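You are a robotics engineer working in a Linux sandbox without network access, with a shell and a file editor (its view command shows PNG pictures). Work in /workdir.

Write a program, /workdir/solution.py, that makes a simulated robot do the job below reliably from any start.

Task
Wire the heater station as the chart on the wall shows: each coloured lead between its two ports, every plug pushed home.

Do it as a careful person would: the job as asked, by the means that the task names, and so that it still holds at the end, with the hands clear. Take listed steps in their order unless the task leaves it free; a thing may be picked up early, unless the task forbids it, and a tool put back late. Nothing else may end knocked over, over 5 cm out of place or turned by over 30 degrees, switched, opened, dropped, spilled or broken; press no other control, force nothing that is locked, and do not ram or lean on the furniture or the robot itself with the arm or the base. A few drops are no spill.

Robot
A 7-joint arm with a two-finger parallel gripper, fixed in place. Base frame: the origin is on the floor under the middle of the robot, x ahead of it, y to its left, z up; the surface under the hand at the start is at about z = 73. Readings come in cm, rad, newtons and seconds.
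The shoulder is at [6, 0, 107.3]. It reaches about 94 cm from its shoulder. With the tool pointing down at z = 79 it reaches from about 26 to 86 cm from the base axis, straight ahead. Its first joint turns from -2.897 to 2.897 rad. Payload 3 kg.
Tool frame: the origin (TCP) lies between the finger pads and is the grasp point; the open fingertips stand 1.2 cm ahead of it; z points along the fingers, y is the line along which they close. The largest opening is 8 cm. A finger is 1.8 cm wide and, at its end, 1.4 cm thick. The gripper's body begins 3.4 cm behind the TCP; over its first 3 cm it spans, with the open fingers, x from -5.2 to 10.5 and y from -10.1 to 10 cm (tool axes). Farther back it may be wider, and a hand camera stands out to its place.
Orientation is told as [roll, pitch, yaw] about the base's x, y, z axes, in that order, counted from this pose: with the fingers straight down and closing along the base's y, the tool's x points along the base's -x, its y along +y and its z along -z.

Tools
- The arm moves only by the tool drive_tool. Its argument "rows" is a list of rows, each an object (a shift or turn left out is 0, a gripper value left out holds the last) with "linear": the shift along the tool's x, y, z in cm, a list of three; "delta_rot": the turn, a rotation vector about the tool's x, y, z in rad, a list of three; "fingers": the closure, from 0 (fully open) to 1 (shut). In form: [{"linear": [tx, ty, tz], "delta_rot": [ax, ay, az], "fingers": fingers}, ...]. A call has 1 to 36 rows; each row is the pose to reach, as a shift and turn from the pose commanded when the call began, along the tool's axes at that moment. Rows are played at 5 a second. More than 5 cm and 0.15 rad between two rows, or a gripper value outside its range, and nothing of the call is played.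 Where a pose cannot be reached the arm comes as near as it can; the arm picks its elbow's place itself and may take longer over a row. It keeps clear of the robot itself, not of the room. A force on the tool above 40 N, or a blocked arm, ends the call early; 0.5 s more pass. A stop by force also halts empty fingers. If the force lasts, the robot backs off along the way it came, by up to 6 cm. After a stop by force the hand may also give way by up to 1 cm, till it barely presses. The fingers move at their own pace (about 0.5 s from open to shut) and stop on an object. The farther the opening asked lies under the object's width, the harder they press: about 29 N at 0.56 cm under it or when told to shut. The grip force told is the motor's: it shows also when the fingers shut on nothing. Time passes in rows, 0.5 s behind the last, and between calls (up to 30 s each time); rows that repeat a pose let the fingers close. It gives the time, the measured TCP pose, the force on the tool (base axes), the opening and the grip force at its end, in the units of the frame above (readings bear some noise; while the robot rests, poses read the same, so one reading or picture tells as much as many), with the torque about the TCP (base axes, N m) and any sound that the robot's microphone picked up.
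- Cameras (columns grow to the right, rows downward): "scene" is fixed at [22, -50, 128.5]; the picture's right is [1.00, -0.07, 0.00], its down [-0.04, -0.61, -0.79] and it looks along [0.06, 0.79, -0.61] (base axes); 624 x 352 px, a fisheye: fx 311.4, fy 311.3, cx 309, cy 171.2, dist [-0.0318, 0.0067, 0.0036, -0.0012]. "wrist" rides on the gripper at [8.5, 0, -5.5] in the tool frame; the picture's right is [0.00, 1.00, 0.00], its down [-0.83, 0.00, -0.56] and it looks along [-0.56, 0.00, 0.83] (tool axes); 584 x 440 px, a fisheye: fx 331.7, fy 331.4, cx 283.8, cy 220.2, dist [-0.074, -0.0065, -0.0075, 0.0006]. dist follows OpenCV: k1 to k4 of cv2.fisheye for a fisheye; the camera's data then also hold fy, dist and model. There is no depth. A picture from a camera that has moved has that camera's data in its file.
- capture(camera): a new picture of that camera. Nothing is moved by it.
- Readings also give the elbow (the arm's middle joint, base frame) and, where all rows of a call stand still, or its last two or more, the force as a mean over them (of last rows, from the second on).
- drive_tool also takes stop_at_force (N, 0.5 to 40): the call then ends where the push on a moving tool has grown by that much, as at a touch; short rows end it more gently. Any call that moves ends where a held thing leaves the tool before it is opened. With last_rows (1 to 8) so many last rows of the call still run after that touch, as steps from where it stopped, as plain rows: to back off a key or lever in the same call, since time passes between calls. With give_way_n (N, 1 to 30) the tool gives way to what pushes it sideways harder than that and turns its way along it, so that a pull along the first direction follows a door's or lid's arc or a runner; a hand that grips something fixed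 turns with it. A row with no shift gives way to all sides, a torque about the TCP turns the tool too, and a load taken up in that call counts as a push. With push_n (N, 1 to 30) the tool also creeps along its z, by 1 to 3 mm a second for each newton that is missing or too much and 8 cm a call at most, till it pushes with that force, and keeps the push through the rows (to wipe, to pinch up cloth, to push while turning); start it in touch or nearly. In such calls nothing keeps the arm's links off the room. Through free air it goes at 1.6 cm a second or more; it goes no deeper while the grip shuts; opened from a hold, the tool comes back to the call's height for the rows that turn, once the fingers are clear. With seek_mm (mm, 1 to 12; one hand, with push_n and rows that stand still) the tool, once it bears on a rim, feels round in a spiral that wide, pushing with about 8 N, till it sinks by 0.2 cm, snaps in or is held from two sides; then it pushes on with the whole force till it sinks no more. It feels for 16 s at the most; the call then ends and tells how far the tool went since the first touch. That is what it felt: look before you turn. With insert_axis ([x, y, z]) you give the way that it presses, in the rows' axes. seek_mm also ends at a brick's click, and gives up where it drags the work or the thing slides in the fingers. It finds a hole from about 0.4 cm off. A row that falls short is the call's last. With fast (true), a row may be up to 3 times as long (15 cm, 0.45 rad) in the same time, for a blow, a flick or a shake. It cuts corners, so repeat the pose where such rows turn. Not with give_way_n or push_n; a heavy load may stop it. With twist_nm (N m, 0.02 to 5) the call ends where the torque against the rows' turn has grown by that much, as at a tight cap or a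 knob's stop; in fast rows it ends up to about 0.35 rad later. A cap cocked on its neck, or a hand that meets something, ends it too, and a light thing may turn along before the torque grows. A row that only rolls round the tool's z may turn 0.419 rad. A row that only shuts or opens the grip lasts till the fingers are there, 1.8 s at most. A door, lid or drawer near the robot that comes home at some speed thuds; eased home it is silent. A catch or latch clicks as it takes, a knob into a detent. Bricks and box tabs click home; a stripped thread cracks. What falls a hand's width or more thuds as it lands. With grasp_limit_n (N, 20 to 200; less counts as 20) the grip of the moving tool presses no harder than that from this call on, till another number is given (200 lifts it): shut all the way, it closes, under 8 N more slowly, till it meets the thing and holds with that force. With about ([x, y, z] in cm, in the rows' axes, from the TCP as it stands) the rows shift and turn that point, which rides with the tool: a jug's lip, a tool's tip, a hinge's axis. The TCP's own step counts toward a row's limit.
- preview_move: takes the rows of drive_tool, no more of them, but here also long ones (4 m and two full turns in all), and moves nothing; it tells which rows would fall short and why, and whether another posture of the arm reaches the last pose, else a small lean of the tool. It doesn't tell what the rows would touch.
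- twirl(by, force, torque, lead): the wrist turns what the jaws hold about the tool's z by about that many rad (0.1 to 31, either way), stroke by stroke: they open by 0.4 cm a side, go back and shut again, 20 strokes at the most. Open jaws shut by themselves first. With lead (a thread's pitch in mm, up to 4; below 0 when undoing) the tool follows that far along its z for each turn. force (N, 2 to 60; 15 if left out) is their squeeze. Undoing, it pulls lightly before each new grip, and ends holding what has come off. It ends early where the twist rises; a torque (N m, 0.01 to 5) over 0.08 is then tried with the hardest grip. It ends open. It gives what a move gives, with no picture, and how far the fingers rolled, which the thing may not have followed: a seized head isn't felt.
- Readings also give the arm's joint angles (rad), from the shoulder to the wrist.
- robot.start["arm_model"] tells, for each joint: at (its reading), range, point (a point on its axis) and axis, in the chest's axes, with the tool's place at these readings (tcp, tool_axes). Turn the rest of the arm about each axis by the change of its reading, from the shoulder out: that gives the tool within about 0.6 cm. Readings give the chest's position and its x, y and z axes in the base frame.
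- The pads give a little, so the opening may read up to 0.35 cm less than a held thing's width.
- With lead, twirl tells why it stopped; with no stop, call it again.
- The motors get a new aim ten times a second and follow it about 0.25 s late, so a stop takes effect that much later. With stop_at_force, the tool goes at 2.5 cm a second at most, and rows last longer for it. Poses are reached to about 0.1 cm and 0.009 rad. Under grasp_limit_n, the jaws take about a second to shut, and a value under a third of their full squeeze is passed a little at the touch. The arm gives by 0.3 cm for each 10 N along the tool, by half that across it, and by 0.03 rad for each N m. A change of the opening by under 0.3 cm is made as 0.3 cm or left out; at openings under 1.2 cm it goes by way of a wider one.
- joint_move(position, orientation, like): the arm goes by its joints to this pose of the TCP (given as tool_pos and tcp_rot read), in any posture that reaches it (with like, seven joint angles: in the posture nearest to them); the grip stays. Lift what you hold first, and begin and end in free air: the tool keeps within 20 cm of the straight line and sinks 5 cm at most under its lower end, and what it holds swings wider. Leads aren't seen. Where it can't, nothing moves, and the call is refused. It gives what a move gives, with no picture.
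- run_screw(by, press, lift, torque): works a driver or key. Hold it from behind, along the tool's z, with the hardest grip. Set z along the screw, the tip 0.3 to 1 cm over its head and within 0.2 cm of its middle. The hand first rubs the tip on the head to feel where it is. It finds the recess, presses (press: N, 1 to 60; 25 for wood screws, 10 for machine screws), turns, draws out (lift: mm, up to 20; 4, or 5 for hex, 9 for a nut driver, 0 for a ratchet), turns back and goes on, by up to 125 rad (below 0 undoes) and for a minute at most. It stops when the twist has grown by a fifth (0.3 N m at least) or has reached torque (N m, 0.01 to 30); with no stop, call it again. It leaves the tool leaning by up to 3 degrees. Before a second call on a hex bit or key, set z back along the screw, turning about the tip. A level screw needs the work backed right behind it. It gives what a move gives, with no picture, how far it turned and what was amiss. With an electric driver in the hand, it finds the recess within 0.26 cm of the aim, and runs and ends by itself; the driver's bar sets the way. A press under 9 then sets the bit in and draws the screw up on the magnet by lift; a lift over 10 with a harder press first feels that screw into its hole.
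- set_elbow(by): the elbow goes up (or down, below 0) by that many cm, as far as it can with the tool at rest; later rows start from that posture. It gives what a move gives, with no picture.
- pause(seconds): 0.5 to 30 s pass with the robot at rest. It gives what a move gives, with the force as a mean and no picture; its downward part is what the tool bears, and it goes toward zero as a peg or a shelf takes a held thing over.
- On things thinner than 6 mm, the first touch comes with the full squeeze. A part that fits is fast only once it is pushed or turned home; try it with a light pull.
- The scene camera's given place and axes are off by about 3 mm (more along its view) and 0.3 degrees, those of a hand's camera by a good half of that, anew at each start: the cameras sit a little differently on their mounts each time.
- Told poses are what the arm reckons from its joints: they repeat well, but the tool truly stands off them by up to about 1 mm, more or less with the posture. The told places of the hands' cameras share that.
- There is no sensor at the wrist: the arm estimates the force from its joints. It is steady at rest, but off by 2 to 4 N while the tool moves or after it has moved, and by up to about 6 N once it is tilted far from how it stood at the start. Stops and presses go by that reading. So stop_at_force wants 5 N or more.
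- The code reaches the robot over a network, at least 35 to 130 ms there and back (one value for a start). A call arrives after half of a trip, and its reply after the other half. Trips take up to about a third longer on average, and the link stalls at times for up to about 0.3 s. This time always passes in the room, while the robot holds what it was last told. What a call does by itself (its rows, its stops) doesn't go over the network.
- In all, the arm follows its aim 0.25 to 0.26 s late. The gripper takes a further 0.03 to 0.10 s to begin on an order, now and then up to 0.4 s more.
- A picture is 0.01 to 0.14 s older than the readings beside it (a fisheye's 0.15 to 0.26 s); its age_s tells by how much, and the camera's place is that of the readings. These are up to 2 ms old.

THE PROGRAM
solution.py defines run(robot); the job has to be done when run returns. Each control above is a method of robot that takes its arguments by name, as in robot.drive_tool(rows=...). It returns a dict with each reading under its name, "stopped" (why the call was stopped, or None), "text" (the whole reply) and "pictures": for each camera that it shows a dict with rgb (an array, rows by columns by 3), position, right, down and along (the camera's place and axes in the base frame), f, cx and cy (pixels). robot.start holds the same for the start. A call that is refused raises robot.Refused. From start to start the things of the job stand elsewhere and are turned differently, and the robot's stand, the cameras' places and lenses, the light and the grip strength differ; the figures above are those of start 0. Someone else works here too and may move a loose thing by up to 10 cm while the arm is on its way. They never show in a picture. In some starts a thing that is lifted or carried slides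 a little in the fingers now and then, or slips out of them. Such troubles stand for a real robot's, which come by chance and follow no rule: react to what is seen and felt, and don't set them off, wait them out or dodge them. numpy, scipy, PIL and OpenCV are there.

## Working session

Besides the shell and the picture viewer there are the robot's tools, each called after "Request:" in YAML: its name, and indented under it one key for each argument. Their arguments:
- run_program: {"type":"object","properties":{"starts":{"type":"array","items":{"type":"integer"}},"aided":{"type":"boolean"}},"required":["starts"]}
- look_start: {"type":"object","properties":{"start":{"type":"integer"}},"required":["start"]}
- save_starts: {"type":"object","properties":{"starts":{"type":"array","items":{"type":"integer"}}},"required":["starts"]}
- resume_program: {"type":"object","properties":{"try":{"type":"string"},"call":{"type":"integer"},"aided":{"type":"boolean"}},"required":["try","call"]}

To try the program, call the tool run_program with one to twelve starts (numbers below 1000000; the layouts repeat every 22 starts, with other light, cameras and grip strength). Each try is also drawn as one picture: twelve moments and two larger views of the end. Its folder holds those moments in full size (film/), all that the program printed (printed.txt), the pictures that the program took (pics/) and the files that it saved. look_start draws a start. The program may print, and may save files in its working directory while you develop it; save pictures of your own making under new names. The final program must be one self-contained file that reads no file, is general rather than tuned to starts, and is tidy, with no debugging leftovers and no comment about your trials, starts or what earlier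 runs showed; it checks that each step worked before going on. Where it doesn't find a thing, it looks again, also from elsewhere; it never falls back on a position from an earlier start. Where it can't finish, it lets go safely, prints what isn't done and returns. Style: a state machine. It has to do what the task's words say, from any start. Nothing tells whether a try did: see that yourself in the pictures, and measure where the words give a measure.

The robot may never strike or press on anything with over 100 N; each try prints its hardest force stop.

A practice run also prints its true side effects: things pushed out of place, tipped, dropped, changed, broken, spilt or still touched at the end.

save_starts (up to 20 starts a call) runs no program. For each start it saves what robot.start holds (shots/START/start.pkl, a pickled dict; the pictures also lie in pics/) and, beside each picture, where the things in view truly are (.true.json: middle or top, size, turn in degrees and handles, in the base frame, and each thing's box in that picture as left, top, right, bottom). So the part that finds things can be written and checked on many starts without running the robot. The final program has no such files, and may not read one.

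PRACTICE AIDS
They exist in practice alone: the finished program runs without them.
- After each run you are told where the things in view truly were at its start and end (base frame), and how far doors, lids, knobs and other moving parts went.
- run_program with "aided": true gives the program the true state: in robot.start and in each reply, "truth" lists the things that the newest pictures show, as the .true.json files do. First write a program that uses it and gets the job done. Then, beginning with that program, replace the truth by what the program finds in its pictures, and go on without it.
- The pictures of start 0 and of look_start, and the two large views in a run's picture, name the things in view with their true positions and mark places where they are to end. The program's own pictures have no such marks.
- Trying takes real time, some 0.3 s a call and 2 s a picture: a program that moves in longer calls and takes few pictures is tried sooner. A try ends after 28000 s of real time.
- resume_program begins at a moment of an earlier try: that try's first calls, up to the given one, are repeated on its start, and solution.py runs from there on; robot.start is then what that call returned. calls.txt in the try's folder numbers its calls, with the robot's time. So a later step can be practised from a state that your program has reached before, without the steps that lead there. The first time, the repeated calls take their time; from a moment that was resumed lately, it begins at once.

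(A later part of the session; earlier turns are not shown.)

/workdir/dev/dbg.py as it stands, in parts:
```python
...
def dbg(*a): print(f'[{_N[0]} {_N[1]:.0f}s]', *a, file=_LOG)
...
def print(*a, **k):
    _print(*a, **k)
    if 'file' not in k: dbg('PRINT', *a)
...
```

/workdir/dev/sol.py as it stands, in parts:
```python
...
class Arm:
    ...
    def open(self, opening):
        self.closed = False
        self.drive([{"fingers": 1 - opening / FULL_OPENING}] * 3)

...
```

```bash
cd /workdir/dev && sed -n 1,450p p2_job.py
```

```text
# ---------------------------------------------------------------- the arm

class Stopped(Exception):
    """A move did not reach its end."""


def bearing(points):
    return np.arctan2(points[..., 1], points[..., 0])


def swivel(points, headings):
    """How far the wrist is turned from the middle of its range at these headings."""
    return wrap(headings - bearing(points) - SWIVEL_MIDDLE)


@dataclass
class Pose:
    """The TCP's place, the way the hand faces, how far the fingers lean that way, and its roll."""
    place: np.ndarray
    heading: float
    tilt: float = TILT
    roll: float = 0.0

    @property
    def axes(self):
        return Rotation.from_euler("ZXY", [self.heading, self.roll, -self.tilt]).as_matrix() @ DOWNWARD

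    @property
    def values(self):
        """The pose as numbers, with the heading unwrapped to the wrist's range."""
        heading = bearing(self.place) + SWIVEL_MIDDLE + swivel(self.place, self.heading)
        return np.r_[self.place, heading, self.tilt, self.roll]

    @property
    def stretch(self):
        """The distance from the shoulder to the wrist."""
        along, span = self.axes[:, 2], self.place - SHOULDER
        return np.hypot(span @ along - WRIST_BACK, np.linalg.norm(np.cross(span, along)) - WRIST_ASIDE)

    @property
    def cramp(self):
        """How awkward the pose is for the wrist, 0 to 1: the fingers lean outward close to the robot."""
        return ramp(distance(self.place, 0), 54, 44) * ramp(np.cos(self.heading - bearing(self.place)), 0.4, 0.85)

    def moved(self, shift):
        return replace(self, place=self.place + shift)

    def at_height(self, height):
        return self.moved((TABLE + height - self.place[2]) * UP)

    def in_reach(self):
        return (abs(swivel(self.place, self.heading)) < SWIVEL_RANGE
                and distance(self.place, 0) > 31 and self.stretch < MAX_STRETCH)

    def drawn_in(self):
        """The pose, brought so far towards the robot that the arm reaches it with ease."""
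        pose = self
        while pose.stretch > EASY_STRETCH and distance(pose.place, 0) > 40:
            pose = pose.moved(-direction(bearing(pose.place)))
        return pose


class Arm:
    """Moves to poses in the base frame and keeps the latest reading."""

    def __init__(self, robot):
        self.robot, self.reading = robot, robot.start
        self.closed = self.clicked = False

    @property
    def place(self):
        return np.array(self.reading["tool_pos"], float)

    @property
    def axes(self):
        return Rotation.from_euler("xyz", self.reading["tcp_rot"]).as_matrix() @ DOWNWARD

    @property
    def pose(self):
        heading, roll, lean = Rotation.from_matrix(self.axes @ DOWNWARD).as_euler("ZXY")
        return Pose(self.place, heading, -lean, roll)

    @property
    def width(self):
        return self.reading["grip_width"]

    @property
    def holding(self):
        return self.closed and self.width > EMPTY_WIDTH

    @property
    def flipping(self):
        """Whether the wrist is about to turn over, or has; straight moves would then run it into its stops."""
        *_, roll, bend, _ = self.reading["joint angles"]
        return abs(roll) > 1.6 or (bend < 0 and abs(roll) > 0.5)

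    def path(self, poses, step, turn):
        """The way through these poses in short even steps."""
        path, last = [], self.pose.values
        for pose in poses:
            change = pose.values - last
            count = int(max(np.linalg.norm(change[:3]) / step, np.linalg.norm(change[3:]) / turn)) + 1
            path += [last + change * (k + 1) / count for k in range(count)]
            last = path[-1]
        return [Pose(values[:3], *values[3:]) for values in path]

    def rows(self, path):
        """The path in the tool's axes; the rotation vectors run on past half a turn."""
        back, last, rows = self.axes.T, np.array([0.0, 0.0, 0.0, 1.0]), []
        for pose in path:
            turn = Rotation.from_matrix(back @ pose.axes).as_quat()
            last = turn * np.copysign(1, turn @ last)
            size = np.linalg.norm(last[:3]) + 1e-12
            rows.append({"linear": (back @ (pose.place - self.place)).tolist(),
                         "delta_rot": (last[:3] * 2 * np.arctan2(size, last[3]) / size).tolist()})
        return rows

    def drive(self, rows, **options):
        self.reading = self.robot.drive_tool(rows=rows, **options)
        self.clicked |= any(word in str(self.reading.get("heard")) for word in ("snap", "click"))
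        return not self.reading["stopped"]

    def can_follow(self, *poses):
        rows = self.rows(self.path(poses, 25.0, 0.6))
        return "would fall short" not in self.robot.preview_move(rows=rows[:MAX_ROWS])["text"]

    def move(self, *poses, step=4.0, turn=0.12, **options):
        path = self.path(poses, step, turn)
        while path:
            part = list(takewhile(lambda pose: abs(pose.heading - path[0].heading) < 2.6, path[:MAX_ROWS]))
            path = path[len(part):]
            if not self.drive(self.rows(part), **options):
                raise Stopped(self.reading["stopped"])
        if np.linalg.norm(self.place - poses[-1].place) > 2.0:
            raise Stopped("the arm fell short of its aim")

    def nudge(self, shift):
        """Shift the tool a little, and return the force on it once it rests."""
        shift = self.axes.T @ shift
        self.drive([{"linear": (part * shift).tolist()} for part in (0.5, 1, 1, 1)])
        return np.array(self.reading.get("mean force", self.reading["force"]), float)

    def open(self, opening):
        self.closed = False
        self.drive([{"fingers": 1 - opening / FULL_OPENING}] * 3)

    def close(self):
        self.closed = True
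        self.drive([{"fingers": 1.0}] * 4)

    def raise_elbow(self):
        """Bring a sagging elbow back up, before it drifts to where joints run out."""
        _, lean, roll, *_ = self.reading["joint angles"]
        if lean > 0.2 and abs(roll) > 0.2:
            with suppress(self.robot.Refused):
                self.robot.set_elbow(by=20.0)
                self.reading = self.robot.pause(seconds=0.5)

    def swing_to(self, pose):
        """Go to a pose by the joints, into the arm's usual posture; needs free air."""
        like = EASY_POSTURE.copy()
        like[0], like[6] = bearing(pose.place), bearing(pose.place) - pose.values[3]
        turn = Rotation.from_matrix(pose.axes @ DOWNWARD).as_euler("xyz")
        with suppress(self.robot.Refused):
            self.reading = self.robot.joint_move(position=pose.place.tolist(), orientation=turn.tolist(),
                                                 like=like.tolist())

    def unwind(self):
        """Bring the arm back into its upright plane if it has drifted from it."""
        if (np.abs(self.reading["joint angles"])[[2, 4]] > [0.4, 1.3]).any():
            self.swing_to(self.pose)


# ---------------------------------------------------------------- choosing holds and places

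def usual_grip(pitch):
    """Where the barrel's middle lies in the tool frame after a good grasp."""
    return GRIP_SETBACK * barrel_axis(pitch) + 0.8 * barrel_axis(pitch + np.pi / 2)


@dataclass
class Station:
    """The ports from left to right, the colour wanted in each, and those that are filled."""
    face: Face
    ports: list
    colours: tuple = ()
    filled: set = field(default_factory=set)

    @property
    def half(self):
        return self.face.side(self.ports[0])

    def ports_of(self, colour):
        return [index for index, wanted in enumerate(self.colours) if wanted == colour]

    def is_due(self, colour, loose):
        """Whether this lead's turn has come: inner leads go first, the supply lead last."""
        left, right = self.ports_of(colour)
        return not any(colour == SUPPLY_COLOUR or left < min(self.ports_of(other)) < max(self.ports_of(other)) < right
                       and other != SUPPLY_COLOUR for other in loose if other != colour)

    def open_ports(self, colour):
        return [index for index in self.ports_of(colour) if index not in self.filled]

    def anchor(self, colour):
        """The port that this lead is tied to, if any."""
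        return next((self.ports[index] for index in self.ports_of(colour) if index in self.filled), None)

    def drop(self, colour):
        """How far this lead hangs down from the hand, judged by the span it is cut for."""
        return distance(*(self.ports[index] for index in self.ports_of(colour))) + SPARE_LENGTH

    def plug_in_pose(self, index, gap, centre, pitch):
        """The pose that puts a held barrel on a port's axis, so far off the face.

        For a far port the hand rolls round that axis, towards the robot.
        """
        port, normal = self.ports[index], self.face.normal
        for roll in np.copysign(np.linspace(0, MAX_ROLL, 9), port[1]):
            pose = Pose(port - BARREL / 2 * normal, self.face.heading, pitch, roll)
            pose = pose.moved(-pose.axes @ centre)
            if pose.stretch < EASY_STRETCH:
                break
        return pose.moved(-gap * normal)

    def tilt_for(self, index):
        """How far the fingers have to lean on a plug to reach this port with it."""
        stretch = self.plug_in_pose(index, 0, usual_grip(TILT), TILT).stretch
        return TILT if stretch < EASY_STRETCH else MAX_TILT

    def room(self, pose):
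        """The hand's least distance from the units, the seated plugs and the bench's ends."""
        points = pose.place + HAND @ pose.axes.T
        sides, depths = self.face.side(points), self.face.depth(points)
        for index in self.filled:
            depths = depths - (BARREL + 2 * RELIEF) * (np.abs(sides - self.face.side(self.ports[index])) < 2.5)
        return min(depths.min(), self.half + BENCH_MARGIN - np.abs(sides).max())

    def handy(self, points, depth):
        """Whether plugs could be picked up at these points, so far from the face at least."""
        depths = self.face.depth(points)
        return ((depths > depth) & (depths < WORK_DEPTH) & (distance(points, 0) > 37)
                & (np.abs(self.face.side(points)) < self.half + BENCH_MARGIN - 11))


@dataclass
class Hold:
    """A way to take a lead: by a plug, or by the cord so far from a plug."""
    colour: str
    pose: Pose
    plug: Plug = None
    forward: bool = True
    away: float = 0.0
    opening: float = GRIP_OPENING
    cost: float = 0.0

    @property
    def ready(self):
        """Whether the plug would point ahead, so that it can be plugged in."""
        return self.plug is not None and self.forward

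    def resembles(self, other):
        return (distance(self.pose.place, other.pose.place) < 2
                and abs(wrap(self.pose.heading - other.pose.heading)) < 0.6)


def plug_pose(plug, forward, tilt):
    """The pose that takes this plug; the fingers follow its slope part of the way."""
    height = max(plug.centre[2] - TABLE - RADIUS[plug.colour] - 0.15, 0) + PLUG_GRIP_HEIGHT
    place = plug.centre - GRIP_SETBACK * plug.axis * forward
    tilt = min(tilt + np.clip(0.5 * plug.pitch, -0.08, 0.08) * forward, MAX_TILT)
    return Pose(place, plug.heading + np.pi * (not forward), tilt).at_height(height)


class Bench:
    """The loose leads as a plan shows them; margin is the room that the fingers are to have."""

    def __init__(self, plan, station, margin):
        self.plan, self.station, self.margin = plan, station, margin
        self.plugs = {}
        for colour in COLOURS:
            seated = [station.ports[index] for index in station.ports_of(colour) if index in station.filled]
            found = [plug for plug in plan.plugs(colour) if all(distance(plug.centre, port) > 5 for port in seated)]
            self.plugs[colour] = found[:2 - len(seated)]
            for plug in self.plugs[colour] if colour != "white" else ():
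                plan.erase("white", plug.pin)
        self.spots = {colour: plan.spots(colour) for colour in COLOURS}

    def crowds(self, colour, wired):
        """Whether this lead lies where the loop of another one would bury it."""
        station, face = self.station, self.station.face
        left, right = (face.side(station.ports[index]) for index in station.ports_of(wired))

        def count(points, depth):
            sides = face.side(points)
            return ((face.depth(points) < depth) & (sides < left + 8) & (sides > right - 8)).sum()

        centres = np.reshape([plug.centre for plug in self.plugs[colour]], (-1, 3))
        return count(centres, LOOP_DEPTH + 5) > 0 or count(self.spots[colour], LOOP_DEPTH - 3) > 60

    def covers(self, upper, lower):
        """Whether one lead lies across another in several places."""
        if min(len(self.spots[upper]), len(self.spots[lower])) == 0 or upper == lower:
            return False
        crossings = self.plan.crossings(upper, lower)
        return crossings > 1 and crossings > self.plan.crossings(lower, upper)

    def touches(self, colour, other):
        """Whether this lead comes close to the other one."""
        spots = self.spots[colour]
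        return colour != other and len(spots) > 0 and self.plan.at(self.plan.clearance([other]), spots).min() < 2.5

    def finger_room(self, hold):
        """The fingers' least distance from all that they are not meant to close on."""
        pose, plug = hold.pose, hold.plug
        frame = np.array([direction(pose.heading), direction(pose.heading + np.pi / 2)])
        bodies = [other.body for plugs in self.plugs.values() for other in plugs if other is not plug]
        foreign = np.concatenate([self.spots[c] for c in COLOURS if c != hold.colour] + bodies)
        if plug is not None:
            foreign = foreign[distance(foreign[:, None], plug.pin).min(1) > 0.6]
        ahead, across = np.abs((foreign - pose.place) @ frame.T - [0.4, 0]).T
        room = np.maximum(ahead - 0.9, across - hold.opening / 2 - FINGER).min(initial=3.0)
        ahead, across = np.abs((self.spots[hold.colour] - pose.place) @ frame.T - [0.4, 0]).T
        beside = np.abs(across - (hold.opening + FINGER) / 2) - FINGER / 2
        outside = across > (RADIUS[hold.colour] + 0.7 if plug else hold.opening / 2 - 0.1)
        return min(room, np.maximum(ahead - 0.9, beside)[outside].min(initial=3.0))

    def rated(self, hold):
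        """The hold with its best opening and its cost, or None if the hand has no room for it."""
        room = self.station.room(hold.pose)
        if (room < 1.2 or not hold.pose.in_reach()) and hold.pose.tilt < MAX_TILT:
            return self.rated(replace(hold, pose=replace(hold.pose, tilt=MAX_TILT), cost=hold.cost + 1))
        if room < 0.5 + min(self.margin, 0) / 3 or not hold.pose.in_reach():
            return None
        turn = abs(swivel(hold.pose.place, hold.pose.heading))
        cost = hold.cost + 2 * ramp(room, 3, 0) + 3 * ramp(turn, 2.1, SWIVEL_RANGE) + 3 * hold.pose.cramp
        narrow = 2 * (RADIUS[hold.colour] if hold.plug else CORD_RADIUS + 0.05) + NARROW_PLAY
        options = []
        for opening, extra in ((GRIP_OPENING, 0.0), (narrow, 0.9)):
            fingers = self.finger_room(replace(hold, opening=opening))
            if fingers >= self.margin:
                options.append(replace(hold, opening=opening, cost=cost + extra + 6 * ramp(fingers, 1.2, -1.2)))
        return min(options, key=lambda option: option.cost, default=None)

    def plug_holds(self, colour):
        tilt = self.station.tilt_for(self.station.open_ports(colour)[-1])
        holds = [self.rated(Hold(colour, plug_pose(plug, forward, tilt), plug, forward, cost=3.0 * (not forward)))
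                 for plug in self.plugs[colour] for forward in (True, False)]
        return sorted(filter(None, holds), key=lambda hold: hold.cost)

    def cord_holds(self, colour):
        """Holds on the cord; those near a plug come first, as they unfold the lead."""
        holds, tied = [], self.station.anchor(colour) is not None
        for point, along in zip(*self.plan.cord(colour)):
            plug = min(self.plugs[colour], key=lambda p: distance(p.centre, point), default=None)
            away = distance(plug.centre, point) if plug else 12.0
            if tied and self.station.face.depth(point) < 10 and away >= 12:
                continue
            for skew, flip in product(np.linspace(-0.66, 0.66, 7), (0.0, np.pi)):
                ahead = direction(along + skew + flip)
                pose = Pose(point + 0.2 * ahead, along + skew + flip).at_height(CORD_GRIP_HEIGHT)
                forward = plug is None or (plug.centre - point) @ ahead > 0
                cost = 10 + (0.6 if tied else 0.25) * abs(away - 6) + 3 * abs(skew)
                holds.append(self.rated(Hold(colour, pose, None, forward, away, cost=cost)))
        return sorted(filter(None, holds), key=lambda hold: hold.cost)

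    def crowding(self, colour, points, reach):
        """How much other leads, and above all their plugs, are in the way at each point."""
        others = [other for other in COLOURS if other != colour]
        crowding = ramp(self.plan.at(self.plan.clearance(others), points), reach, 0) ** 2
        return crowding + sum(ramp(distance(points, plug.centre), reach, 2) for c in others for plug in self.plugs[c])

    def lane(self, colour):
        """The right end and the left end of a free strip to lay this lead on."""
        station, length = self.station, self.station.drop(colour)
        side, depth, heading = (v.ravel() for v in np.meshgrid(
            np.arange(-50, 50, 2.5), np.arange(FRONT_DEPTH, WORK_DEPTH, 1.5), np.radians(np.arange(60, 121, 6))))
        steps = np.linspace(-0.5, 0.5, 25)[:, None] * length
        lanes = station.face.at(side, depth, 0)[:, None] + steps * direction(heading + station.face.heading)[:, None]
        crowding = self.crowding(colour, lanes, 7.0)
        cost = (crowding.mean(1) + 0.5 * crowding[:, [0, 1, 2, -3, -2, -1]].mean(1)
                + 5 * (~station.handy(lanes, FRONT_DEPTH)).mean(1) + 0.002 * np.abs(side - station.face.side(
                    np.mean([station.ports[index] for index in station.ports_of(colour)], axis=0))))
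        return lanes[np.argmin(cost)][[0, -1]]

    def landing(self, colour, port, reach, short=0.0):
        """A spot so far from a port for the loose plug, and its heading from the port.

        The bench is to be free round it, where the plug may come to lie so much short of it.
        """
        headings = self.station.face.heading + np.radians(np.arange(110, 221, 3))
        steps = np.r_[np.linspace(0.5, 0.8, 5) * reach, reach - short + np.linspace(-4, 4, 5)]
        lines = np.r_[port[:2], TABLE] + steps[:, None] * direction(headings)[:, None]
        turns = np.abs(swivel(lines[:, -3], headings))
        crowding = self.crowding(colour, lines, 6.0 + short)
        cost = (0.3 * crowding.mean(1) + crowding[:, -5:].mean(1) + ramp(turns, 1.7, 2.9)
                + 5 * (~self.station.handy(lines[:, -4:], min(FRONT_DEPTH, 0.55 * reach))).mean(1)
                + 0.1 * np.abs(headings - np.radians(150)))
        best = headings[np.argmin(cost)]
        return np.r_[port[:2], TABLE] + reach * direction(best), best


# ---------------------------------------------------------------- the job

class State(Enum):
    CALIBRATE = auto()
    FIND_PORTS = auto()
    READ_CHART = auto()
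    SURVEY = auto()
    GRASP = auto()
    LAY_ASIDE = auto()
    CARRY = auto()
    AIM = auto()
    PUSH = auto()
    RELEASE = auto()
    CHECK_PORT = auto()
    INSPECT = auto()
    RECOVER = auto()
    FINISH = auto()
    DONE = auto()


class Job:
    """The state machine; each state is the method of its name and returns the next state."""

    def __init__(self, robot):
        self.robot, self.arm = robot, Arm(robot)
        self.shift, self.balance = np.zeros(3), np.ones(3)
        self.station = self.bench = self.hold = None
        self.port = None            # index of the port that is being filled
        self.grip = None            # the held barrel's middle in the tool frame, and its pitch
        self.tries = Counter()
        self.tail = None            # where the rest of the held lead lies
        self.failed = []            # holds that did not work
        self.idle = 0               # surveys in a row that found nothing to pick up

    def run(self):
        state = State.CALIBRATE
        while state is not State.DONE:
            try:
                state = getattr(self, state.name.lower())()
            except (Stopped, self.robot.Refused) as trouble:
                print(f"{state.name} was cut short: {trouble}")
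                state = State.RECOVER if self.again("trouble", MAX_TROUBLES) else State.FINISH

    def again(self, what, limit):
        """Count one more try at something, and tell whether it is within the limit."""
        self.tries[what] += 1
```

```bash
cd /workdir/dev && sed -n 450,890p p2_job.py; cat dbg.py
```

```text
        self.tries[what] += 1
        return self.tries[what] <= limit

    def look(self, *poses):
        if poses:
            self.arm.move(*poses, *poses[-1:] * 3)
            self.arm.raise_elbow()
        picture = self.robot.capture(camera="wrist")["pictures"]["wrist"]
        return View(picture, self.shift, self.balance, self.arm.width)

    def before(self, side, depth, height, tilt=TILT):
        """The pose that faces the units from this place."""
        face = self.station.face
        return Pose(face.at(side, depth, height), face.heading, tilt)

    def rise(self):
        """Lift the hand well off the bench, and turn a flipping wrist back in free air."""
        arm = self.arm
        with suppress(Stopped):
            arm.move(arm.pose.at_height(max(arm.place[2] - TABLE, CLEAR_HEIGHT)), step=3.0)
        if arm.flipping and self.station is not None:
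            face = self.station.face
            free = replace(arm.pose, place=face.at(face.side(arm.place), np.clip(face.depth(arm.place), 22, 32),
                                                   max(arm.place[2] - TABLE, 22)))
            if face.depth(arm.place) < 18:
                with suppress(Stopped):
                    arm.move(free, stop_at_force=GUARD)
            arm.swing_to(replace(free, tilt=0.0, roll=0.0))

    def calibrate(self):
        """Find the hand camera's true place and its colour cast."""
        self.arm.open(FULL_OPENING)
        views = [self.look(Pose(np.array([54.0, y, TABLE + 31]), 0.0, SURVEY_TILT)) for y in (-15, 0, 15)]
        self.shift = np.median([camera_shift(view) for view in views], axis=0)
        x, y = np.meshgrid(np.arange(40.0, 62), np.arange(-25.0, 25))
        colours, free = views[1].warp(np.stack([x, y, np.full_like(x, TABLE)], -1))
        grey = np.median(colours[free], axis=0)
        self.balance = grey / grey.mean()
        return State.FIND_PORTS

    def find_ports(self):
        """Find the line of the units from above, then their ports from close by."""
        if not self.again("ports", 4):
            return State.FINISH
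        offset = LOOK_OFFSETS[self.tries["ports"] - 1]
        found = find_foot_line([self.look(Pose(np.array([54.0 - offset, y + offset, TABLE + 31]), 0.0, SURVEY_TILT))
                                for y in (28, 0, -28)])
        if found is None:
            return State.FIND_PORTS
        face, half = found
        poses = [Pose(face.at(side + offset, 8 + abs(offset) / 2, 13), face.heading)
                 for side in np.linspace(-max(half, 36), max(half, 36), 9)]
        face, ports = locate_ports([self.look(pose) for pose in poses], face)
        self.arm.move(Pose(face.at(half, 22, 30), face.heading))
        if len(ports) != PORT_COUNT:
            return State.FIND_PORTS
        self.station = Station(face, ports)
        return State.READ_CHART

    def read_chart(self):
        """Read the chart until two views agree."""
        readings = Counter()
        for offset, tilt in product(LOOK_OFFSETS, (0.65, 0.8)):
            view = self.look(self.before(offset, 13 + abs(offset) / 2, 34, tilt))
            colours = read_chart(view, self.station.face)
            readings[colours] += 1
            if colours and readings[colours] == 2:
                self.station.colours = colours
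                print("The chart shows, from left to right:", ", ".join(colours))
                return State.SURVEY
        return State.FINISH

    def look_over_bench(self):
        """A plan of the whole bench; after fruitless surveys from elsewhere, and less choosy."""
        station, face, arm = self.station, self.station.face, self.arm
        offset = LOOK_OFFSETS[self.idle % len(LOOK_OFFSETS)]
        self.rise()
        arm.raise_elbow()
        sides = np.linspace(-1.1, 1.1, 4) * station.half * np.copysign(1, -face.side(arm.place)) + 2 * offset
        poses = [self.before(side, 28 + offset, 32, SURVEY_TILT) for side in sides]
        arm.move(poses[0])
        arm.open(FULL_OPENING)
        views = [self.look(), self.look(poses[1])]
        arm.unwind()
        views += [self.look(pose) for pose in poses[2:]]
        reach = station.half + BENCH_MARGIN
        corners = face.at([-reach, reach, -reach, reach], [0, 0, WORK_DEPTH + 10, WORK_DEPTH + 10], 0)
        margin = 0.25 - 0.4 * max(self.idle - 1, 0)
        return Bench(Plan(views, corners.min(0), corners.max(0), 0.1, face), station, margin)

    def approach(self, pose):
        """The way from above the bench to a pose that overlooks this one."""
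        face, above = self.station.face, pose.moved(HOVER * UP)
        side = np.clip(face.side(pose.place), -self.station.half - 5, self.station.half + 5)
        return Pose(face.at(side, max(face.depth(pose.place), 18), 27), pose.heading), above

    def best_hold(self, holds):
        """The cheapest of these holds that has not failed too often and that the arm can get to."""
        def failures(hold):
            return sum(hold.resembles(old) for old in self.failed)

        previews = 0
        for hold in sorted(holds, key=lambda hold: hold.cost + 2 * failures(hold)):
            if failures(hold) < 2 + self.idle // 3 and previews < 12:
                previews += 1
                if self.arm.can_follow(*self.approach(hold.pose), hold.pose):
                    return hold
                self.failed += [hold] * 2
        return None

    def choose(self, loose):
        """The next hold, and whether it is for plugging in rather than for laying aside."""
        bench, station = self.bench, self.station
        tied = [c for c in loose if station.anchor(c) is not None]
        due = tied or [c for c in loose if station.is_due(c, loose)]
        covering = {c: [other for other in loose if other not in tied and bench.covers(other, c)] for c in loose}
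        blocking = {c: [other for other in loose if other != c and self.tries[other, "aside"] < 2 and not tied
                        and (other in covering[c] or bench.crowds(other, c))] for c in due}

        def to_wire(colours):
            return self.best_hold([hold for c in colours for hold in bench.plug_holds(c) if hold.ready])

        def to_move(colours):
            def surcharge(colour):
                wirable = colour in due and any(hold.ready for hold in bench.plug_holds(colour))
                return 12 * len(covering[colour]) + 4 * self.tries[colour, "aside"] + 20 * wirable

            colours = {c for c in colours if self.tries[c, "aside"] < 12}
            colours |= {c for lower in colours for c in covering[lower] if self.tries[c, "aside"] < 3}
            return self.best_hold([replace(hold, cost=hold.cost + extra) for c in colours for extra in [surcharge(c)]
                                   for hold in bench.plug_holds(c) + bench.cord_holds(c)])

        seen = [c for c in due if bench.plugs[c] or self.idle]
        steps = ((to_wire, [c for c in due if not blocking[c]]),
                 (to_move, sum(blocking.values(), [])),
                 (to_wire, due),
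                 (to_move, seen),
                 (to_move, [c for c in loose if self.idle and any(bench.touches(c, other) for other in due)]),
                 (to_wire, [c for c in loose if self.idle > 4 and c != SUPPLY_COLOUR]))
        for find, colours in steps:
            hold = find(colours)
            if hold is not None:
                return hold, find is to_wire
        return None, False

    def survey(self):
        """Look over the bench and choose what to pick up, and for what."""
        loose = [colour for colour in COLOURS if self.station.open_ports(colour)]
        if not loose or self.idle >= MAX_IDLE_SURVEYS or not self.again("surveys", MAX_SURVEYS):
            return State.INSPECT
        self.port, self.bench = None, self.look_over_bench()
        self.hold, wiring = self.choose(loose)
        if self.hold is None:
            self.idle += 1
            return State.SURVEY
        if wiring:
            self.port = self.station.open_ports(self.hold.colour)[-1]
        self.tail = np.median(np.vstack([self.bench.spots[self.hold.colour], self.hold.pose.place]), axis=0)
        return State.GRASP

    def confirm_hold(self):
        """Look at the chosen hold from close by; return it corrected, or None if it is gone."""
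        hold = self.hold
        high, above = self.approach(hold.pose)
        self.arm.move(high)
        self.arm.unwind()
        upper = self.look(above)
        plan = Plan([upper], hold.pose.place - 11, hold.pose.place + 11, 0.06, self.station.face,
                    RADIUS[hold.colour] if hold.plug else CORD_RADIUS)
        near = Bench(plan, self.station, self.bench.margin - 0.35)
        holds = filter(hold.resembles, (near.plug_holds if hold.plug else near.cord_holds)(hold.colour))
        new = next(holds, None)
        if new is None:
            return None
        self.arm.open(new.opening)
        close = new.pose.moved(3.5 * UP)
        self.arm.move(close, stop_at_force=GUARD)
        if new.plug is None:
            return replace(new, forward=hold.forward, away=hold.away)
        for views in ([upper, self.look(close)], [upper]):
            plug, share = fit_lying_plug(views, new.plug)
            if share > 0.4 and distance(plug.centre, new.plug.centre) < 1.0 and plug.centre[2] > new.plug.centre[2] - 0.2:
                return replace(new, pose=plug_pose(plug, new.forward, new.pose.tilt), plug=plug)
        return new

    def sink_to(self, pose):
        """Go down to a pose at the bench, the last bit by feel; tell how far above it the hand stays."""
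        arm = self.arm
        arm.move(pose.moved(1.6 * UP), step=0.5, stop_at_force=GUARD)
        rest = arm.nudge(np.zeros(3))
        for height in (1.2, 0.8, 0.5, 0.2, 0.0):
            push = (arm.nudge(pose.place + height * UP - arm.place) - rest)[2]
            if push > 6:
                arm.nudge(0.02 * push * UP)
                break
        return arm.place[2] - pose.place[2]

    def grasp(self):
        """Close on the chosen plug or cord, and check the width."""
        arm = self.arm
        self.failed.append(self.hold)
        hold = self.confirm_hold()
        if hold is None:
            print(f"The {self.hold.colour} lead is not as it was seen from above.")
            return State.SURVEY
        self.hold = hold
        if self.sink_to(hold.pose) > 0.45:
            print(f"Something is in the way of the fingers at the {hold.colour} lead.")
            return State.SURVEY
        arm.close()
        if not (self.has_plug() if hold.plug else EMPTY_WIDTH < arm.width < 0.9):
            print(f"The fingers missed the {hold.colour} lead.")
            arm.open(hold.opening)
            return State.SURVEY
        self.failed.pop()
        self.idle = 0
        if self.port is None:
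            return State.LAY_ASIDE
        self.grip = arm.axes.T @ (hold.plug.centre - arm.place) * [1, 0, 1], hold.pose.tilt - hold.plug.pitch
        return State.CARRY

    def has_plug(self):
        return -0.35 < self.arm.width - 2 * RADIUS[self.hold.colour] < 0.1

    def hoist(self, goal):
        """Lift the held lead until it hangs free, and bring it over a goal."""
        arm, start = self.arm, self.arm.pose
        middle = (start.place + self.tail) / 2
        middle = middle * np.clip(distance(middle, 0), 42, 62) / distance(middle, 0)
        heading = bearing(middle) + SWIVEL_MIDDLE + 0.7 * swivel(start.place, start.heading)
        clear = start.moved(6 * UP - 2 * self.station.face.normal)
        full = min(self.station.drop(self.hold.colour) + 3, MAX_LIFT)
        ways = [[pose.at_height(full - less).drawn_in() for pose in (Pose(middle, heading), goal)]
                for less in (0, 5, 10)]
        top, there = next((way for way in ways if arm.can_follow(clear, *way)), ways[1])
        arm.move(clear, top, stop_at_force=GUARD)
        arm.move(there, step=1.6, turn=0.08)
        arm.unwind()

    def lift_tied(self, anchor):
        """Lift the loose end of a tied lead off the bench, giving it slack."""
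        start = self.arm.pose
        slack = (anchor - start.place) * ramp(distance(anchor, start.place), 18, 30) * 0.1
        return start.moved(6 * UP + slack * [1, 1, 0] - self.station.face.normal)

    def lay_aside(self):
        """Lay the held lead out straight where it can be picked up by its plugs."""
        arm, hold = self.arm, self.hold
        anchor, turn = self.station.anchor(hold.colour), np.pi * (not hold.forward)
        self.port = None
        self.tries[hold.colour, "aside"] += 1
        if anchor is None:
            start, end = self.bench.lane(hold.colour)[::1 if hold.forward else -1]
            way = bearing(end - start)
            self.hoist(Pose(start + HANG_OFFSET * direction(way), way + turn))
            down = Pose(end, way + turn)
            arm.move(down.at_height(6), step=1.6)
        else:
            reach = max(self.station.drop(hold.colour) - 7 - 1.2 * hold.away, 16)
            spot, way = self.bench.landing(hold.colour, anchor, reach)
            down = Pose(spot, way + turn)
            near = down.moved(-6 * direction(way)).at_height(12)
            arm.move(self.lift_tied(anchor), near, down.at_height(6), stop_at_force=GUARD)
        self.put_down(down)
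        return State.SURVEY

    def put_down(self, pose):
        with suppress(Stopped):
            self.arm.move(pose.at_height(PLUG_GRIP_HEIGHT + 0.7), step=0.4, stop_at_force=GUARD)
        self.arm.open(GRIP_OPENING)

    def carry(self):
        """Bring the held plug before its port; a loose other end is laid on a free spot."""
        arm, station, face = self.arm, self.station, self.station.face
        colour, port = self.hold.colour, self.station.ports[self.port]
        anchor = station.anchor(colour)

        def passing(heading):
            turn = abs(Pose(port, heading).values[3] - face.heading)
            return Pose(face.at(face.side(port), 9 + 4.2 * turn, 10 + turn), heading)

        if anchor is None:
            spot, way = self.bench.landing(colour, port, station.drop(colour) - 4, short=5.0)
            self.hoist(Pose(spot - HANG_OFFSET * direction(way), way + np.pi))
            self.tail = (spot + port) / 2
            arm.move(passing(way + np.pi), passing(face.heading), step=1.6, turn=0.08)
        else:
            heading = bearing(port) + SWIVEL_MIDDLE + np.clip(
                arm.pose.values[3] - bearing(port) - SWIVEL_MIDDLE, -2.3, 2.3)
            arm.move(self.lift_tied(anchor), passing(heading), passing(face.heading), stop_at_force=GUARD)
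        arm.raise_elbow()
        self.tries["aims"] = 0
        return State.AIM

    def plug_in_pose(self, gap):
        return self.station.plug_in_pose(self.port, gap, *self.grip)

    def gap(self):
        """How far the held barrel is off the face."""
        return self.station.face.depth(self.arm.place + self.arm.axes @ self.grip[0]) - BARREL / 2

    def aim(self):
        """Measure how the plug sits in the fingers, and line it up with the port."""
        arm, colour = self.arm, self.hold.colour
        if not self.has_plug() or not self.again("aims", 3):
            return State.RECOVER
        self.grip = self.grip[0], np.clip(self.grip[1], *PITCH_RANGE)
        arm.move(self.plug_in_pose(PIN[colour] + 1.5 + 0.7 * self.tries["aims"]), stop_at_force=GUARD)
        centre, pitch, share = fit_held_plug(self.look(), colour, *self.grip)
        if share < 0.75:
            return State.AIM
        if abs(pitch - self.grip[1]) < 0.04:
            turned, pitch = pitch, (pitch + self.grip[1]) / 2
            centre = centre + BARREL / 2 * (barrel_axis(pitch) - barrel_axis(turned))
        ahead, lower = centre @ barrel_axis(pitch), centre @ barrel_axis(pitch + np.pi / 2)
        self.grip = centre * [1, 0, 1], np.clip(pitch, *PITCH_RANGE)
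        firm = -0.05 < ahead < 1.6 and lower < 1.45
        if not (firm and abs(self.grip[1] - pitch) < 0.03 and self.plug_in_pose(0).in_reach()):
            print(f"The {colour} plug sits badly in the fingers.")
            return State.RECOVER
        arm.move(self.plug_in_pose(PIN[colour] + 1.0), step=0.5)
        arm.move(self.plug_in_pose(PIN[colour] + 0.5))
        return State.PUSH

    def push(self):
        """Push the plug in step by step until it snaps home; feel for the hole if it meets the rim."""
        arm, normal, pin = self.arm, self.station.face.normal, PIN[self.hold.colour]
        rest, push, sought = arm.nudge(np.zeros(3)), 0.0, False
        arm.clicked = False
        while push < (SEAT_FORCE if arm.clicked else PUSH_FORCE) and self.gap() > -0.7 and self.has_plug():
            if push > RIM_FORCE and self.gap() > pin - 0.35:
                if sought:
                    break
                sought = True
                arm.drive([{"linear": [0, 0, 0]}] * 3, push_n=15, seek_mm=5, insert_axis=(arm.axes.T @ normal).tolist())
            force = rest - arm.nudge(np.clip((PUSH_FORCE + 2 - push) / 80, 0.08, 0.3) * normal)
            push = force @ normal
            if arm.reading["stopped"] or np.linalg.norm(force - push * normal) > SIDE_FORCE:
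                break
        if arm.clicked or self.gap() < pin / 2 or not self.has_plug():
            arm.nudge(-0.012 * max(push, 0) * normal)
            return State.RELEASE
        print(f"The {self.hold.colour} plug did not enter its port.")
        arm.move(arm.pose.moved((self.gap() - pin - 2) * normal), step=0.5)
        return State.AIM

    def release(self):
        """Let go of the plug and rise clear of it."""
        arm = self.arm
        arm.open(GRIP_OPENING)
        arm.move(arm.pose.moved(5 * UP - 0.7 * self.station.face.normal), step=1.0)
        return State.CHECK_PORT

    def seated_gap(self, index):
        """How far the plug in this port stands off the face, or None if none is seen there."""
        station, gaps = self.station, []
        port, colour = station.ports[index], station.colours[index]
        for side, depth in ((0, 3.5), (1.5, 6), (-1.5, 5)):
            view = self.look(self.before(station.face.side(port) + side, depth, 13))
            gap, share = fit_seated_plug(view, colour, port, station.face)
            if share > 0.55:
                gaps.append(gap)
            if min(gaps, default=np.inf) < HOME_GAP:
                break
        return min(gaps, default=None)

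    def check_port(self):
        """See that the plug is home; if it stands proud, take it again for another push."""
        arm, station = self.arm, self.station
        colour, gap = station.colours[self.port], self.seated_gap(self.port)
        if gap is None and not arm.clicked:
            print(f"No {colour} plug is in port {self.port + 1}.")
            station.filled.discard(self.port)
            return State.SURVEY
        station.filled.add(self.port)
        pushed = arm.clicked or self.tries["push", self.port] > 0
        if gap is None or (gap < HOME_GAP and pushed) or not self.again(("push", self.port), 3):
            return State.SURVEY
        arm.open(GRIP_OPENING)
        tilt = station.tilt_for(self.port)
        self.grip = usual_grip(tilt), tilt
        self.hold = Hold(colour, self.plug_in_pose(gap))
        arm.move(self.hold.pose.moved(5 * UP))
        arm.move(self.hold.pose, step=0.4, stop_at_force=GUARD)
        arm.close()
        return State.PUSH

    def inspect(self):
        """Look at every plug once more, since later work may have pulled at it."""
        for index in sorted(self.station.filled):
            gap = self.seated_gap(index)
            if (gap is None or gap > HOME_GAP) and self.again(("inspect", index), 2):
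                self.port, self.arm.clicked = index, False
                return State.CHECK_PORT
            if gap is None or gap > HOME_GAP:
                self.station.filled.discard(index)
        return State.FINISH

    def recover(self):
        """After any trouble: set down what is held, get clear, and look afresh."""
        arm = self.arm
        if arm.holding and self.port is not None and self.station.face.depth(arm.place) < 3 + PIN[self.hold.colour] - 1:
            return State.RELEASE
        if arm.holding and arm.flipping:
            self.rise()
        if arm.holding and self.port is not None:
            return State.LAY_ASIDE
        self.let_go()
        if self.station is None:
            return State.FIND_PORTS
        return State.SURVEY if self.station.colours else State.READ_CHART

    def let_go(self):
        """Set down whatever is held and rise from the bench."""
        arm = self.arm
        if arm.holding:
            self.put_down(arm.pose)
        arm.open(max(arm.width, GRIP_OPENING))
        self.rise()

    def finish(self):
        """Bring the hand clear and say what is not done."""
        with suppress(Stopped, self.robot.Refused):
            self.let_go()
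            self.arm.move(Pose(np.array(self.robot.start["tool_pos"]), 0.0, 0.0))
        if self.station is None:
            print("Not done: the ports were not found, so nothing is wired.")
        elif not self.station.colours:
            print("Not done: the chart could not be read, so nothing is wired.")
        else:
            missing = [f"the {colour} plug is not home in port {index + 1} from the left"
                       for index, colour in enumerate(self.station.colours) if index not in self.station.filled]
            print("Not done: " + "; ".join(missing) + "." if missing else "All leads are wired as the chart shows.")
        return State.DONE


def run(robot):
    Job(robot).run()


# ---- development tail
import pickle as _pk, time as _tm
np.set_printoptions(suppress=True, precision=2, linewidth=200)
_LOG = open('dbg.txt', 'w', buffering=1)
_N = [0, 0.0]
def dbg(*a): print(f'[{_N[0]} {_N[1]:.0f}s]', *a, file=_LOG)
_print = print
def print(*a, **k):
    _print(*a, **k)
    if 'file' not in k: dbg('PRINT', *a)
class _Spy:
    def __init__(s, r): s.r = r; s.start = r.start; s.Refused = r.Refused; s.log = []
    def __getattr__(s, name):
        def call(**kw):
            out = getattr(s.r, name)(**kw); _N[0] += 1; _N[1] = out.get('time', _N[1])
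            keep = {k: v for k, v in out.items() if k != 'pictures'}
            keep['call'] = (name, kw); keep['n'] = _N[0]; s.log.append(keep)
            if name == 'preview_move':
                if 'fall short' in out['text']: dbg('   preview', out['text'][:260].replace('\n', ' '))
            elif name != 'capture':
                if out.get('stopped') or out.get('heard') or name != 'drive_tool' or 'seek_mm' in kw:
                    dbg('   ', name, 'stopped:', str(out.get('stopped'))[:200], 'heard:', out.get('heard'), out['tool_pos'], out['force'], out['grip_width'], out['joint angles'])
            return out
        return call
def _wrapf(name, show):
    f = globals()[name]
    def g(*a, **k):
        r = f(*a, **k); dbg('  ', name, show(r, a)); return r
    globals()[name] = g
_wrapf('fit_held_plug', lambda r, a: f'{a[1]} centre {r[0]} exp {a[2]} pitch {np.degrees(r[1]):.1f} exp {np.degrees(a[3]):.1f} share {r[2]:.2f}')
_wrapf('fit_seated_plug', lambda r, a: f'{a[1]} gap {r[0]:.2f} share {r[1]:.2f}')
_wrapf('fit_lying_plug', lambda r, a: f'{r[0].colour} {r[0].centre} h {np.degrees(r[0].heading):.0f} p {np.degrees(r[0].pitch):.1f} share {r[1]:.2f} from {a[1].centre} {np.degrees(a[1].heading):.0f}')
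_wrapf('locate_ports', lambda r, a: f'{r[0]}\n{np.array(r[1]).T}')
_wrapf('find_foot_line', lambda r, a: r)
def _wrapm(cls, name, show):
    f = getattr(cls, name)
    def g(s, *a, **k):
        r = f(s, *a, **k); dbg('  ', name, show(s, r, a)); return r
    setattr(cls, name, g)
def _hs(h): return h and f'{h.colour} {"plug" if h.plug else "cord"} fwd={h.forward} {h.pose.place} h {np.degrees(wrap(h.pose.heading)):.0f} cost {h.cost:.1f} o {h.opening:.1f}'
_cov = Bench.covers
def _c2(s, a, b):
    r = _cov(s, a, b)
    if r: dbg('   covers', a, b)
    return r
Bench.covers = _c2
_wrapm(Bench, 'lane', lambda s, r, a: r[:, :2].ravel())
_wrapm(Bench, 'landing', lambda s, r, a: f'{r[0][:2]} {np.degrees(r[1]):.0f}')
_wrapm(Job, 'sink_to', lambda s, r, a: f'{r:.2f} {s.arm.place} j {s.arm.reading["joint angles"]}')
_wrapm(Job, 'look_over_bench', lambda s, r, a: ' '.join(f'{c}:' + ','.join(f'({p.centre[0]:.0f} {p.centre[1]:.0f} h{np.degrees(p.heading):.0f} s{p.score:.1f})' for p in ps) for c, ps in r.plugs.items() if s.station.open_ports(c)))
_nudge = Arm.nudge
_TR = []
def _n2(s, shift):
    f = _nudge(s, shift); _TR.append((s.place, f, s.clicked)); return f
Arm.nudge = _n2
def _state(name):
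    f = getattr(Job, name)
    def g(s):
        _TR.clear(); t = _tm.process_time(); r = f(s); extra = ''
        if name == 'survey' and r is State.GRASP: extra = f'{_hs(s.hold)} port {s.port}'
        if name == 'grasp': extra = f'w {s.arm.width} fz ' + ' '.join(f'{q[1][2] - _TR[0][1][2]:.0f}' for q in _TR)
        if name == 'calibrate': extra = f'{s.shift} {s.balance}'
        if name == 'push':
            off = s.gap() + s.arm.place[0]
            extra = ' '.join(f'{off - q[0][0]:.2f}:{(_TR[0][1] - q[1])[0]:.0f}{"*" * q[2]}' for q in _TR) + f' lat {(_TR[-2][1] - _TR[0][1])[1:]}'
        dbg(name.upper(), '->', r.name, extra, f'cpu {_tm.process_time() - t:.1f}')
        return r
    setattr(Job, name, g)
for _s in State:
    if _s is not State.DONE: _state(_s.name.lower())
def run(robot):
    spy = _Spy(robot); job = Job(spy)
    try: job.run()
    finally:
        st = job.station
        _pk.dump({'log': spy.log, 'shift': job.shift, 'balance': job.balance,
                  'station': st and (st.face.point, st.face.heading, st.ports, st.colours)}, open('log.pkl', 'wb'))
```

```bash
cd /workdir && ls; ls tries 2>/dev/null | tail -20; cat dev/summ.py; sed -n 1,60p dev/rp.py
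```

```text
dev
pics
runs
shots
solution.py
start0
import re,sys,glob
for pat in sys.argv[1:]:
  for d in sorted(glob.glob(f'/workdir/runs/{pat}*')):
    print('==',d.split('/')[-1]); line=''
    for l in open(d+'/dbg.txt'):
        m=re.match(r'\[(\d+) (\d+)s\] +(.*)',l)
        if not m: continue
        n,t,b=m.groups()
        g=re.match(r'SURVEY -> GRASP (\w+) (\w+) fwd=(\w+) \[ *(\S+) +(\S+) .* h (\S+) cost (\S+) o (\S+) port (\w+)',b)
        if g:
            if line: print(line)
            line=f"{n} {g[1]} {g[2]}{'' if g[3]=='True' else '-back'} {float(g[4]):.0f},{float(g[5]):.0f} h{g[6]} c{g[7]}{' n' if g[8]!='2.8' else ''} >{'aside' if g[9]=='None' else g[9]}"
        elif b.startswith('SURVEY -> SURVEY'): line+=f' IDLE@{n}'
        elif b.startswith('covers'): line+=' cov:'+''.join(w[0] for w in b.split()[1:])
        elif b.startswith('PRINT') and 'chart shows,' not in b: line+=f' !{n} '+b[6:70]
        elif b.startswith('fit_held'):
            g=re.search(r'pitch (\S+) exp (\S+) share (\S+)',b); line+=f' p{float(g[1]):.0f}/{float(g[2]):.0f}'+(f' s{g[3]}' if float(g[3])<0.85 else '')
        elif b.startswith('PUSH'):
            f=[int(x) for x in re.findall(r':(-?\d+)',b)]; line+=f" F{max(f)}{'*' if '* lat' in b else ' NOSNAP'}"
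        elif b.startswith('fit_seated'):
            g=re.search(r'gap (\S+) share (\S+)',b)
            if float(g[1])>0.2 or float(g[2])<0.6: line+=f' gap@{n} {g[1]}/{g[2]}'
        elif b.startswith('preview'): line+=' pv'
        elif 'stopped:' in b and 'stopped: None' not in b: line+=f' STOP@{n}'
        elif 'heard:' in b and not re.search(r'heard: (None|snap)',b): line+=f' HEARD@{n} '+b.split('heard:')[1][:20]
        elif b.startswith('FINISH'): line+=f' END {t}s'
    print(line.replace(' pv pv pv',' pv3'))
from sol import *
import pickle,json,glob
from PIL import Image
np.set_printoptions(suppress=True,precision=2,linewidth=190)
def save(f,im): cv2.imwrite(f,np.ascontiguousarray(np.clip(im,0,255).astype(np.uint8)[...,::-1]))
class Run:
    def __init__(s,name):
        s.dir=f'/workdir/runs/{name}'; d=pickle.load(open(s.dir+'/log.pkl','rb')); s.__dict__.update(d)
        files=sorted(glob.glob(s.dir+'/pics/*wrist.png'),key=lambda f:int(f.split('/')[-1].split('_')[0]))[1:]
        caps=[r for r in s.log if r['call'][0]=='capture']
        s.nv=3 if name.startswith('011') else 4
        s.files={r['n']:f for r,f in zip(caps,files)}
        if s.station: s.st=Station(Face(*s.station[:2]),s.station[2],s.station[3])
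    def width(s,n):
        return next((r['grip_width'] for r in s.log[:n][::-1] if 'grip_width' in r),8.0)
    def view(s,n):
        f=s.files[n]; j=json.load(open(f[:-4]+'.json')); j['rgb']=np.array(Image.open(f).convert('RGB'))
        return View(j,s.shift,s.balance,s.width(n))
    def between(s,a,b): return [n for n in s.files if a<=n<=b]
    def show(s,ns,cols=3,sc=0.7,out='a.png'):
        ims=[]
        for n in ns:
            im=cv2.resize(cv2.imread(s.files[n])[::-1,::-1].copy(),None,fx=sc,fy=sc,interpolation=cv2.INTER_AREA if sc<1 else cv2.INTER_CUBIC)
            cv2.putText(im,str(n),(5,18),0,.6,(0,255,255),1); ims.append(im)
        while len(ims)%cols: ims.append(ims[0]*0)
        cv2.imwrite(out,np.vstack([np.hstack(ims[i:i+cols]) for i in range(0,len(ims),cols)]))
    def moves(s,a,b):
        for r in s.log[a-1:b]:
            if 'tool_pos' in r: print(r['n'],r['time'],r['call'][0],len(r['call'][1].get('rows',[])),r['tool_pos'],r['tcp_rot'],'F',r['force'],'w',r['grip_width'],r['joint angles'],r['stopped'] or '')
    def bench(s,n,filled=()):
        ns=[k for k in s.files if k<=n][-s.nv:]; st=s.st; st.filled=set(filled); face=st.face
        reach = st.half + BENCH_MARGIN
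        corners = face.at([-reach, reach, -reach, reach], [0, 0, WORK_DEPTH + 10, WORK_DEPTH + 10], 0)
        V=[s.view(k) for k in ns]; p=Plan(V,corners.min(0),corners.max(0),0.1,face); p.views=V
        return Bench(p,st,0.25)
    def local(s,n,place,h=0.65,filled=()):
        V=[s.view(n)]; s.st.filled=set(filled); place=np.array(place,float); p=Plan(V,place-11,place+11,0.06,s.st.face,h); p.views=V
        return Bench(p,s.st,-0.1)
COL={'red':(255,0,0),'blue':(0,80,255),'yellow':(255,255,0),'green':(0,255,0),'white':(255,255,255)}
def draw(b,both=True):
    p=b.plan; im,_=mosaic(p.views,p.points); lay=np.zeros_like(im)
    for c in COLOURS:
        lay+=p.layers[c][...,None]*np.array(COL[c])*0.35+p.mask(c,1.5)[...,None]*np.array(COL[c])*0.65
    lay[~p.seen]=(60,0,60)
    im=np.ascontiguousarray(np.clip(im*1.2,0,255).astype(np.uint8))
    for c,ps in b.plugs.items():
        for q in ps:
            a,e=[tuple(np.round((v[:2]-p.low)/p.cell).astype(int)[::-1]) for v in (q.centre,q.centre+3*q.axis)]
            cv2.arrowedLine(im,a,e,(255,0,255),1)
    return np.vstack([im[::-1,::-1],lay[::-1,::-1]]) if both else im[::-1,::-1]
def overlay(v,c,cw,ax,S=3,box=(170,130,130),gain=1.5):
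    im=np.clip(v.rgb*gain,0,255).astype(np.uint8); im=cv2.resize(im,None,fx=S,fy=S,interpolation=cv2.INTER_CUBIC)
    for cl,_,_ in plug_bodies(c,cw,ax):
        for p in along_outline(v,cl,30)[0]: cv2.circle(im,tuple(np.round((p+.5)*S-.5).astype(int)),1,(255,0,255),-1)
    u=(v.project(cw)*S).astype(int)+300; im=np.pad(im,((300,300),(300,300),(0,0)))
    return im[u[1]-box[0]:u[1]+box[1],u[0]-box[2]:u[0]+box[2]][::-1,::-1]
def held(r,n,c,pitch=20):
    v=r.view(n); T=np.radians(pitch); exp=0.5*barrel_axis(T)+(1.58-RADIUS[c])*barrel_axis(T+np.pi/2)
    cen,p,share=fit_held_plug(v,c,exp,T); print(n,c,cen,round(np.degrees(p),1),round(share,2))
    return overlay(v,c,v.tool_place+v.tool_axes@cen,v.tool_axes@barrel_axis(p))
```

```bash
cd /workdir/dev && cat > t14.py <<'E'
import re,glob,sys
import numpy as np
out=[]
for d in sorted(glob.glob('/workdir/runs/01[34]*')):
    first={}; port=None; last=[]; insp=[]
    for l in open(d+'/dbg.txt'):
        g=re.search(r'SURVEY -> GRASP .* port (\w+)',l)
        if g: port=g[1]
        g=re.search(r'fit_seated_plug (\w+) gap (\S+) share (\S+)',l)
        if g: last.append((g[1],float(g[2]),float(g[3])))
        if 'CHECK_PORT ->' in l:
            first[port]=last; last=[]
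        if 'INSPECT ->' in l: insp=last; last=[]
    if len(insp)==10 and len([k for k in first if first[k]])>=10:
        print(d[-12:],' '.join(f'{insp[i][0][0]}{first[str(i)][-1][1]:+.2f}/{insp[i][1]-first[str(i)][-1][1]:+.2f}' for i in range(10)))
    else: print(d,len(insp),len(first))
E
python t14.py
```

```text
/013_start10 r-0.01/+0.00 y+0.00/-0.05 y+0.02/-0.03 r-0.04/+0.02 w+0.02/-0.03 b-0.00/+0.01 g+0.05/+0.02 g+0.02/-0.02 b-0.01/+0.04 w+0.02/-0.06
/013_start13 r-0.02/+0.02 y-0.01/+0.03 y+0.04/-0.03 r+0.02/-0.01 w+0.02/+0.00 b+0.01/-0.01 g-0.01/+0.04 g-0.01/+0.03 b-0.01/+0.03 w-0.01/+0.01
/013_start14 r-0.04/+0.02 y-0.04/+0.02 y+0.03/-0.03 r-0.01/-0.02 w+0.01/-0.03 b+0.00/-0.03 g-0.03/+0.00 g-0.08/+0.01 b-0.00/-0.08 w-0.11/+0.04
/013_start17 r+0.01/-0.02 y-0.00/-0.04 y-0.06/+0.05 r+0.03/-0.04 w+0.01/+0.03 b+0.04/-0.01 g+0.01/-0.02 g-0.03/-0.02 b+0.04/-0.06 w+0.07/-0.01
/workdir/runs/013_start19 0 7
/013_start21 r+0.01/+0.00 y-0.02/+0.00 y+0.01/+0.02 r+0.00/+0.03 w-0.00/+0.02 b-0.01/+0.05 g+0.08/+0.02 g-0.03/-0.01 b+0.02/+0.04 w+0.02/-0.02
/014_start11 r-0.01/+0.01 y-0.01/-0.02 y+0.05/-0.02 r-0.00/+0.02 w+0.01/-0.02 b+0.00/-0.04 g+0.02/-0.02 g+0.00/+0.01 b+0.01/+0.00 w-0.04/+0.03
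/014_start12 r-0.05/-0.01 y-0.08/+0.03 y-0.02/+0.01 r+0.02/+0.00 w+0.02/-0.04 b+0.02/+0.01 g-0.00/+0.02 g-0.01/-0.01 b-0.02/-0.02 w-0.03/-0.02
/workdir/runs/014_start15 11 10
/014_start16 r-0.01/+0.03 y+0.01/+0.01 y+0.01/+0.09 r+0.03/-0.02 w+0.01/+0.01 b-0.01/+0.02 g+0.01/+0.02 g-0.01/+0.01 b+0.04/-0.04 w-0.05/+0.02
/014_start18 r+0.01/-0.02 y-0.00/-0.03 y-0.02/-0.01 r-0.01/+0.01 w-0.02/-0.04 b+0.05/-0.02 g-0.02/+0.03 g-0.06/+0.03 b-0.04/+0.04 w-0.09/+0.03
/workdir/runs/014_start19 11 10
s/014_start2 r-0.05/+0.02 y-0.02/+0.02 y-0.00/-0.01 r-0.02/+0.00 w+0.00/-0.02 b+0.04/+0.02 g+0.02/-0.01 g+0.00/-0.04 b-0.09/+0.05 w+0.01/-0.04
/014_start20 r-0.03/+0.00 y-0.03/-0.01 y-0.08/+0.06 r-0.02/+0.01 w-0.03/+0.00 b+0.05/-0.03 g+0.02/-0.04 g+0.03/+0.05 b+0.02/-0.03 w+0.01/-0.04
s/014_start3 r+0.00/-0.03 y+0.02/-0.02 y+0.05/-0.04 r-0.16/+0.14 w-0.05/+0.07 b-0.05/+0.01 g+0.03/+0.04 g+0.01/-0.03 b-0.00/-0.03 w-0.05/+0.02
s/014_start6 r-0.03/+0.00 y-0.03/+0.03 y-0.02/+0.03 r-0.01/+0.01 w-0.01/-0.01 b-0.01/+0.01 g-0.00/-0.01 g+0.02/-0.05 b-0.04/+0.04 w-0.01/-0.02
s/014_start8 r-0.02/+0.01 y-0.01/+0.03 y-0.01/+0.00 r-0.03/-0.02 w-0.04/+0.01 b-0.03/+0.00 g-0.04/+0.00 g-0.03/+0.14 b+0.03/-0.02 w-0.00/+0.01
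s/014_start9 r+0.06/-0.01 y-0.03/+0.01 y+0.08/-0.05 r+0.03/-0.01 w-0.01/+0.00 b+0.02/+0.02 g+0.02/+0.02 g+0.06/-0.01 b-0.01/+0.03 w+0.03/-0.01
```

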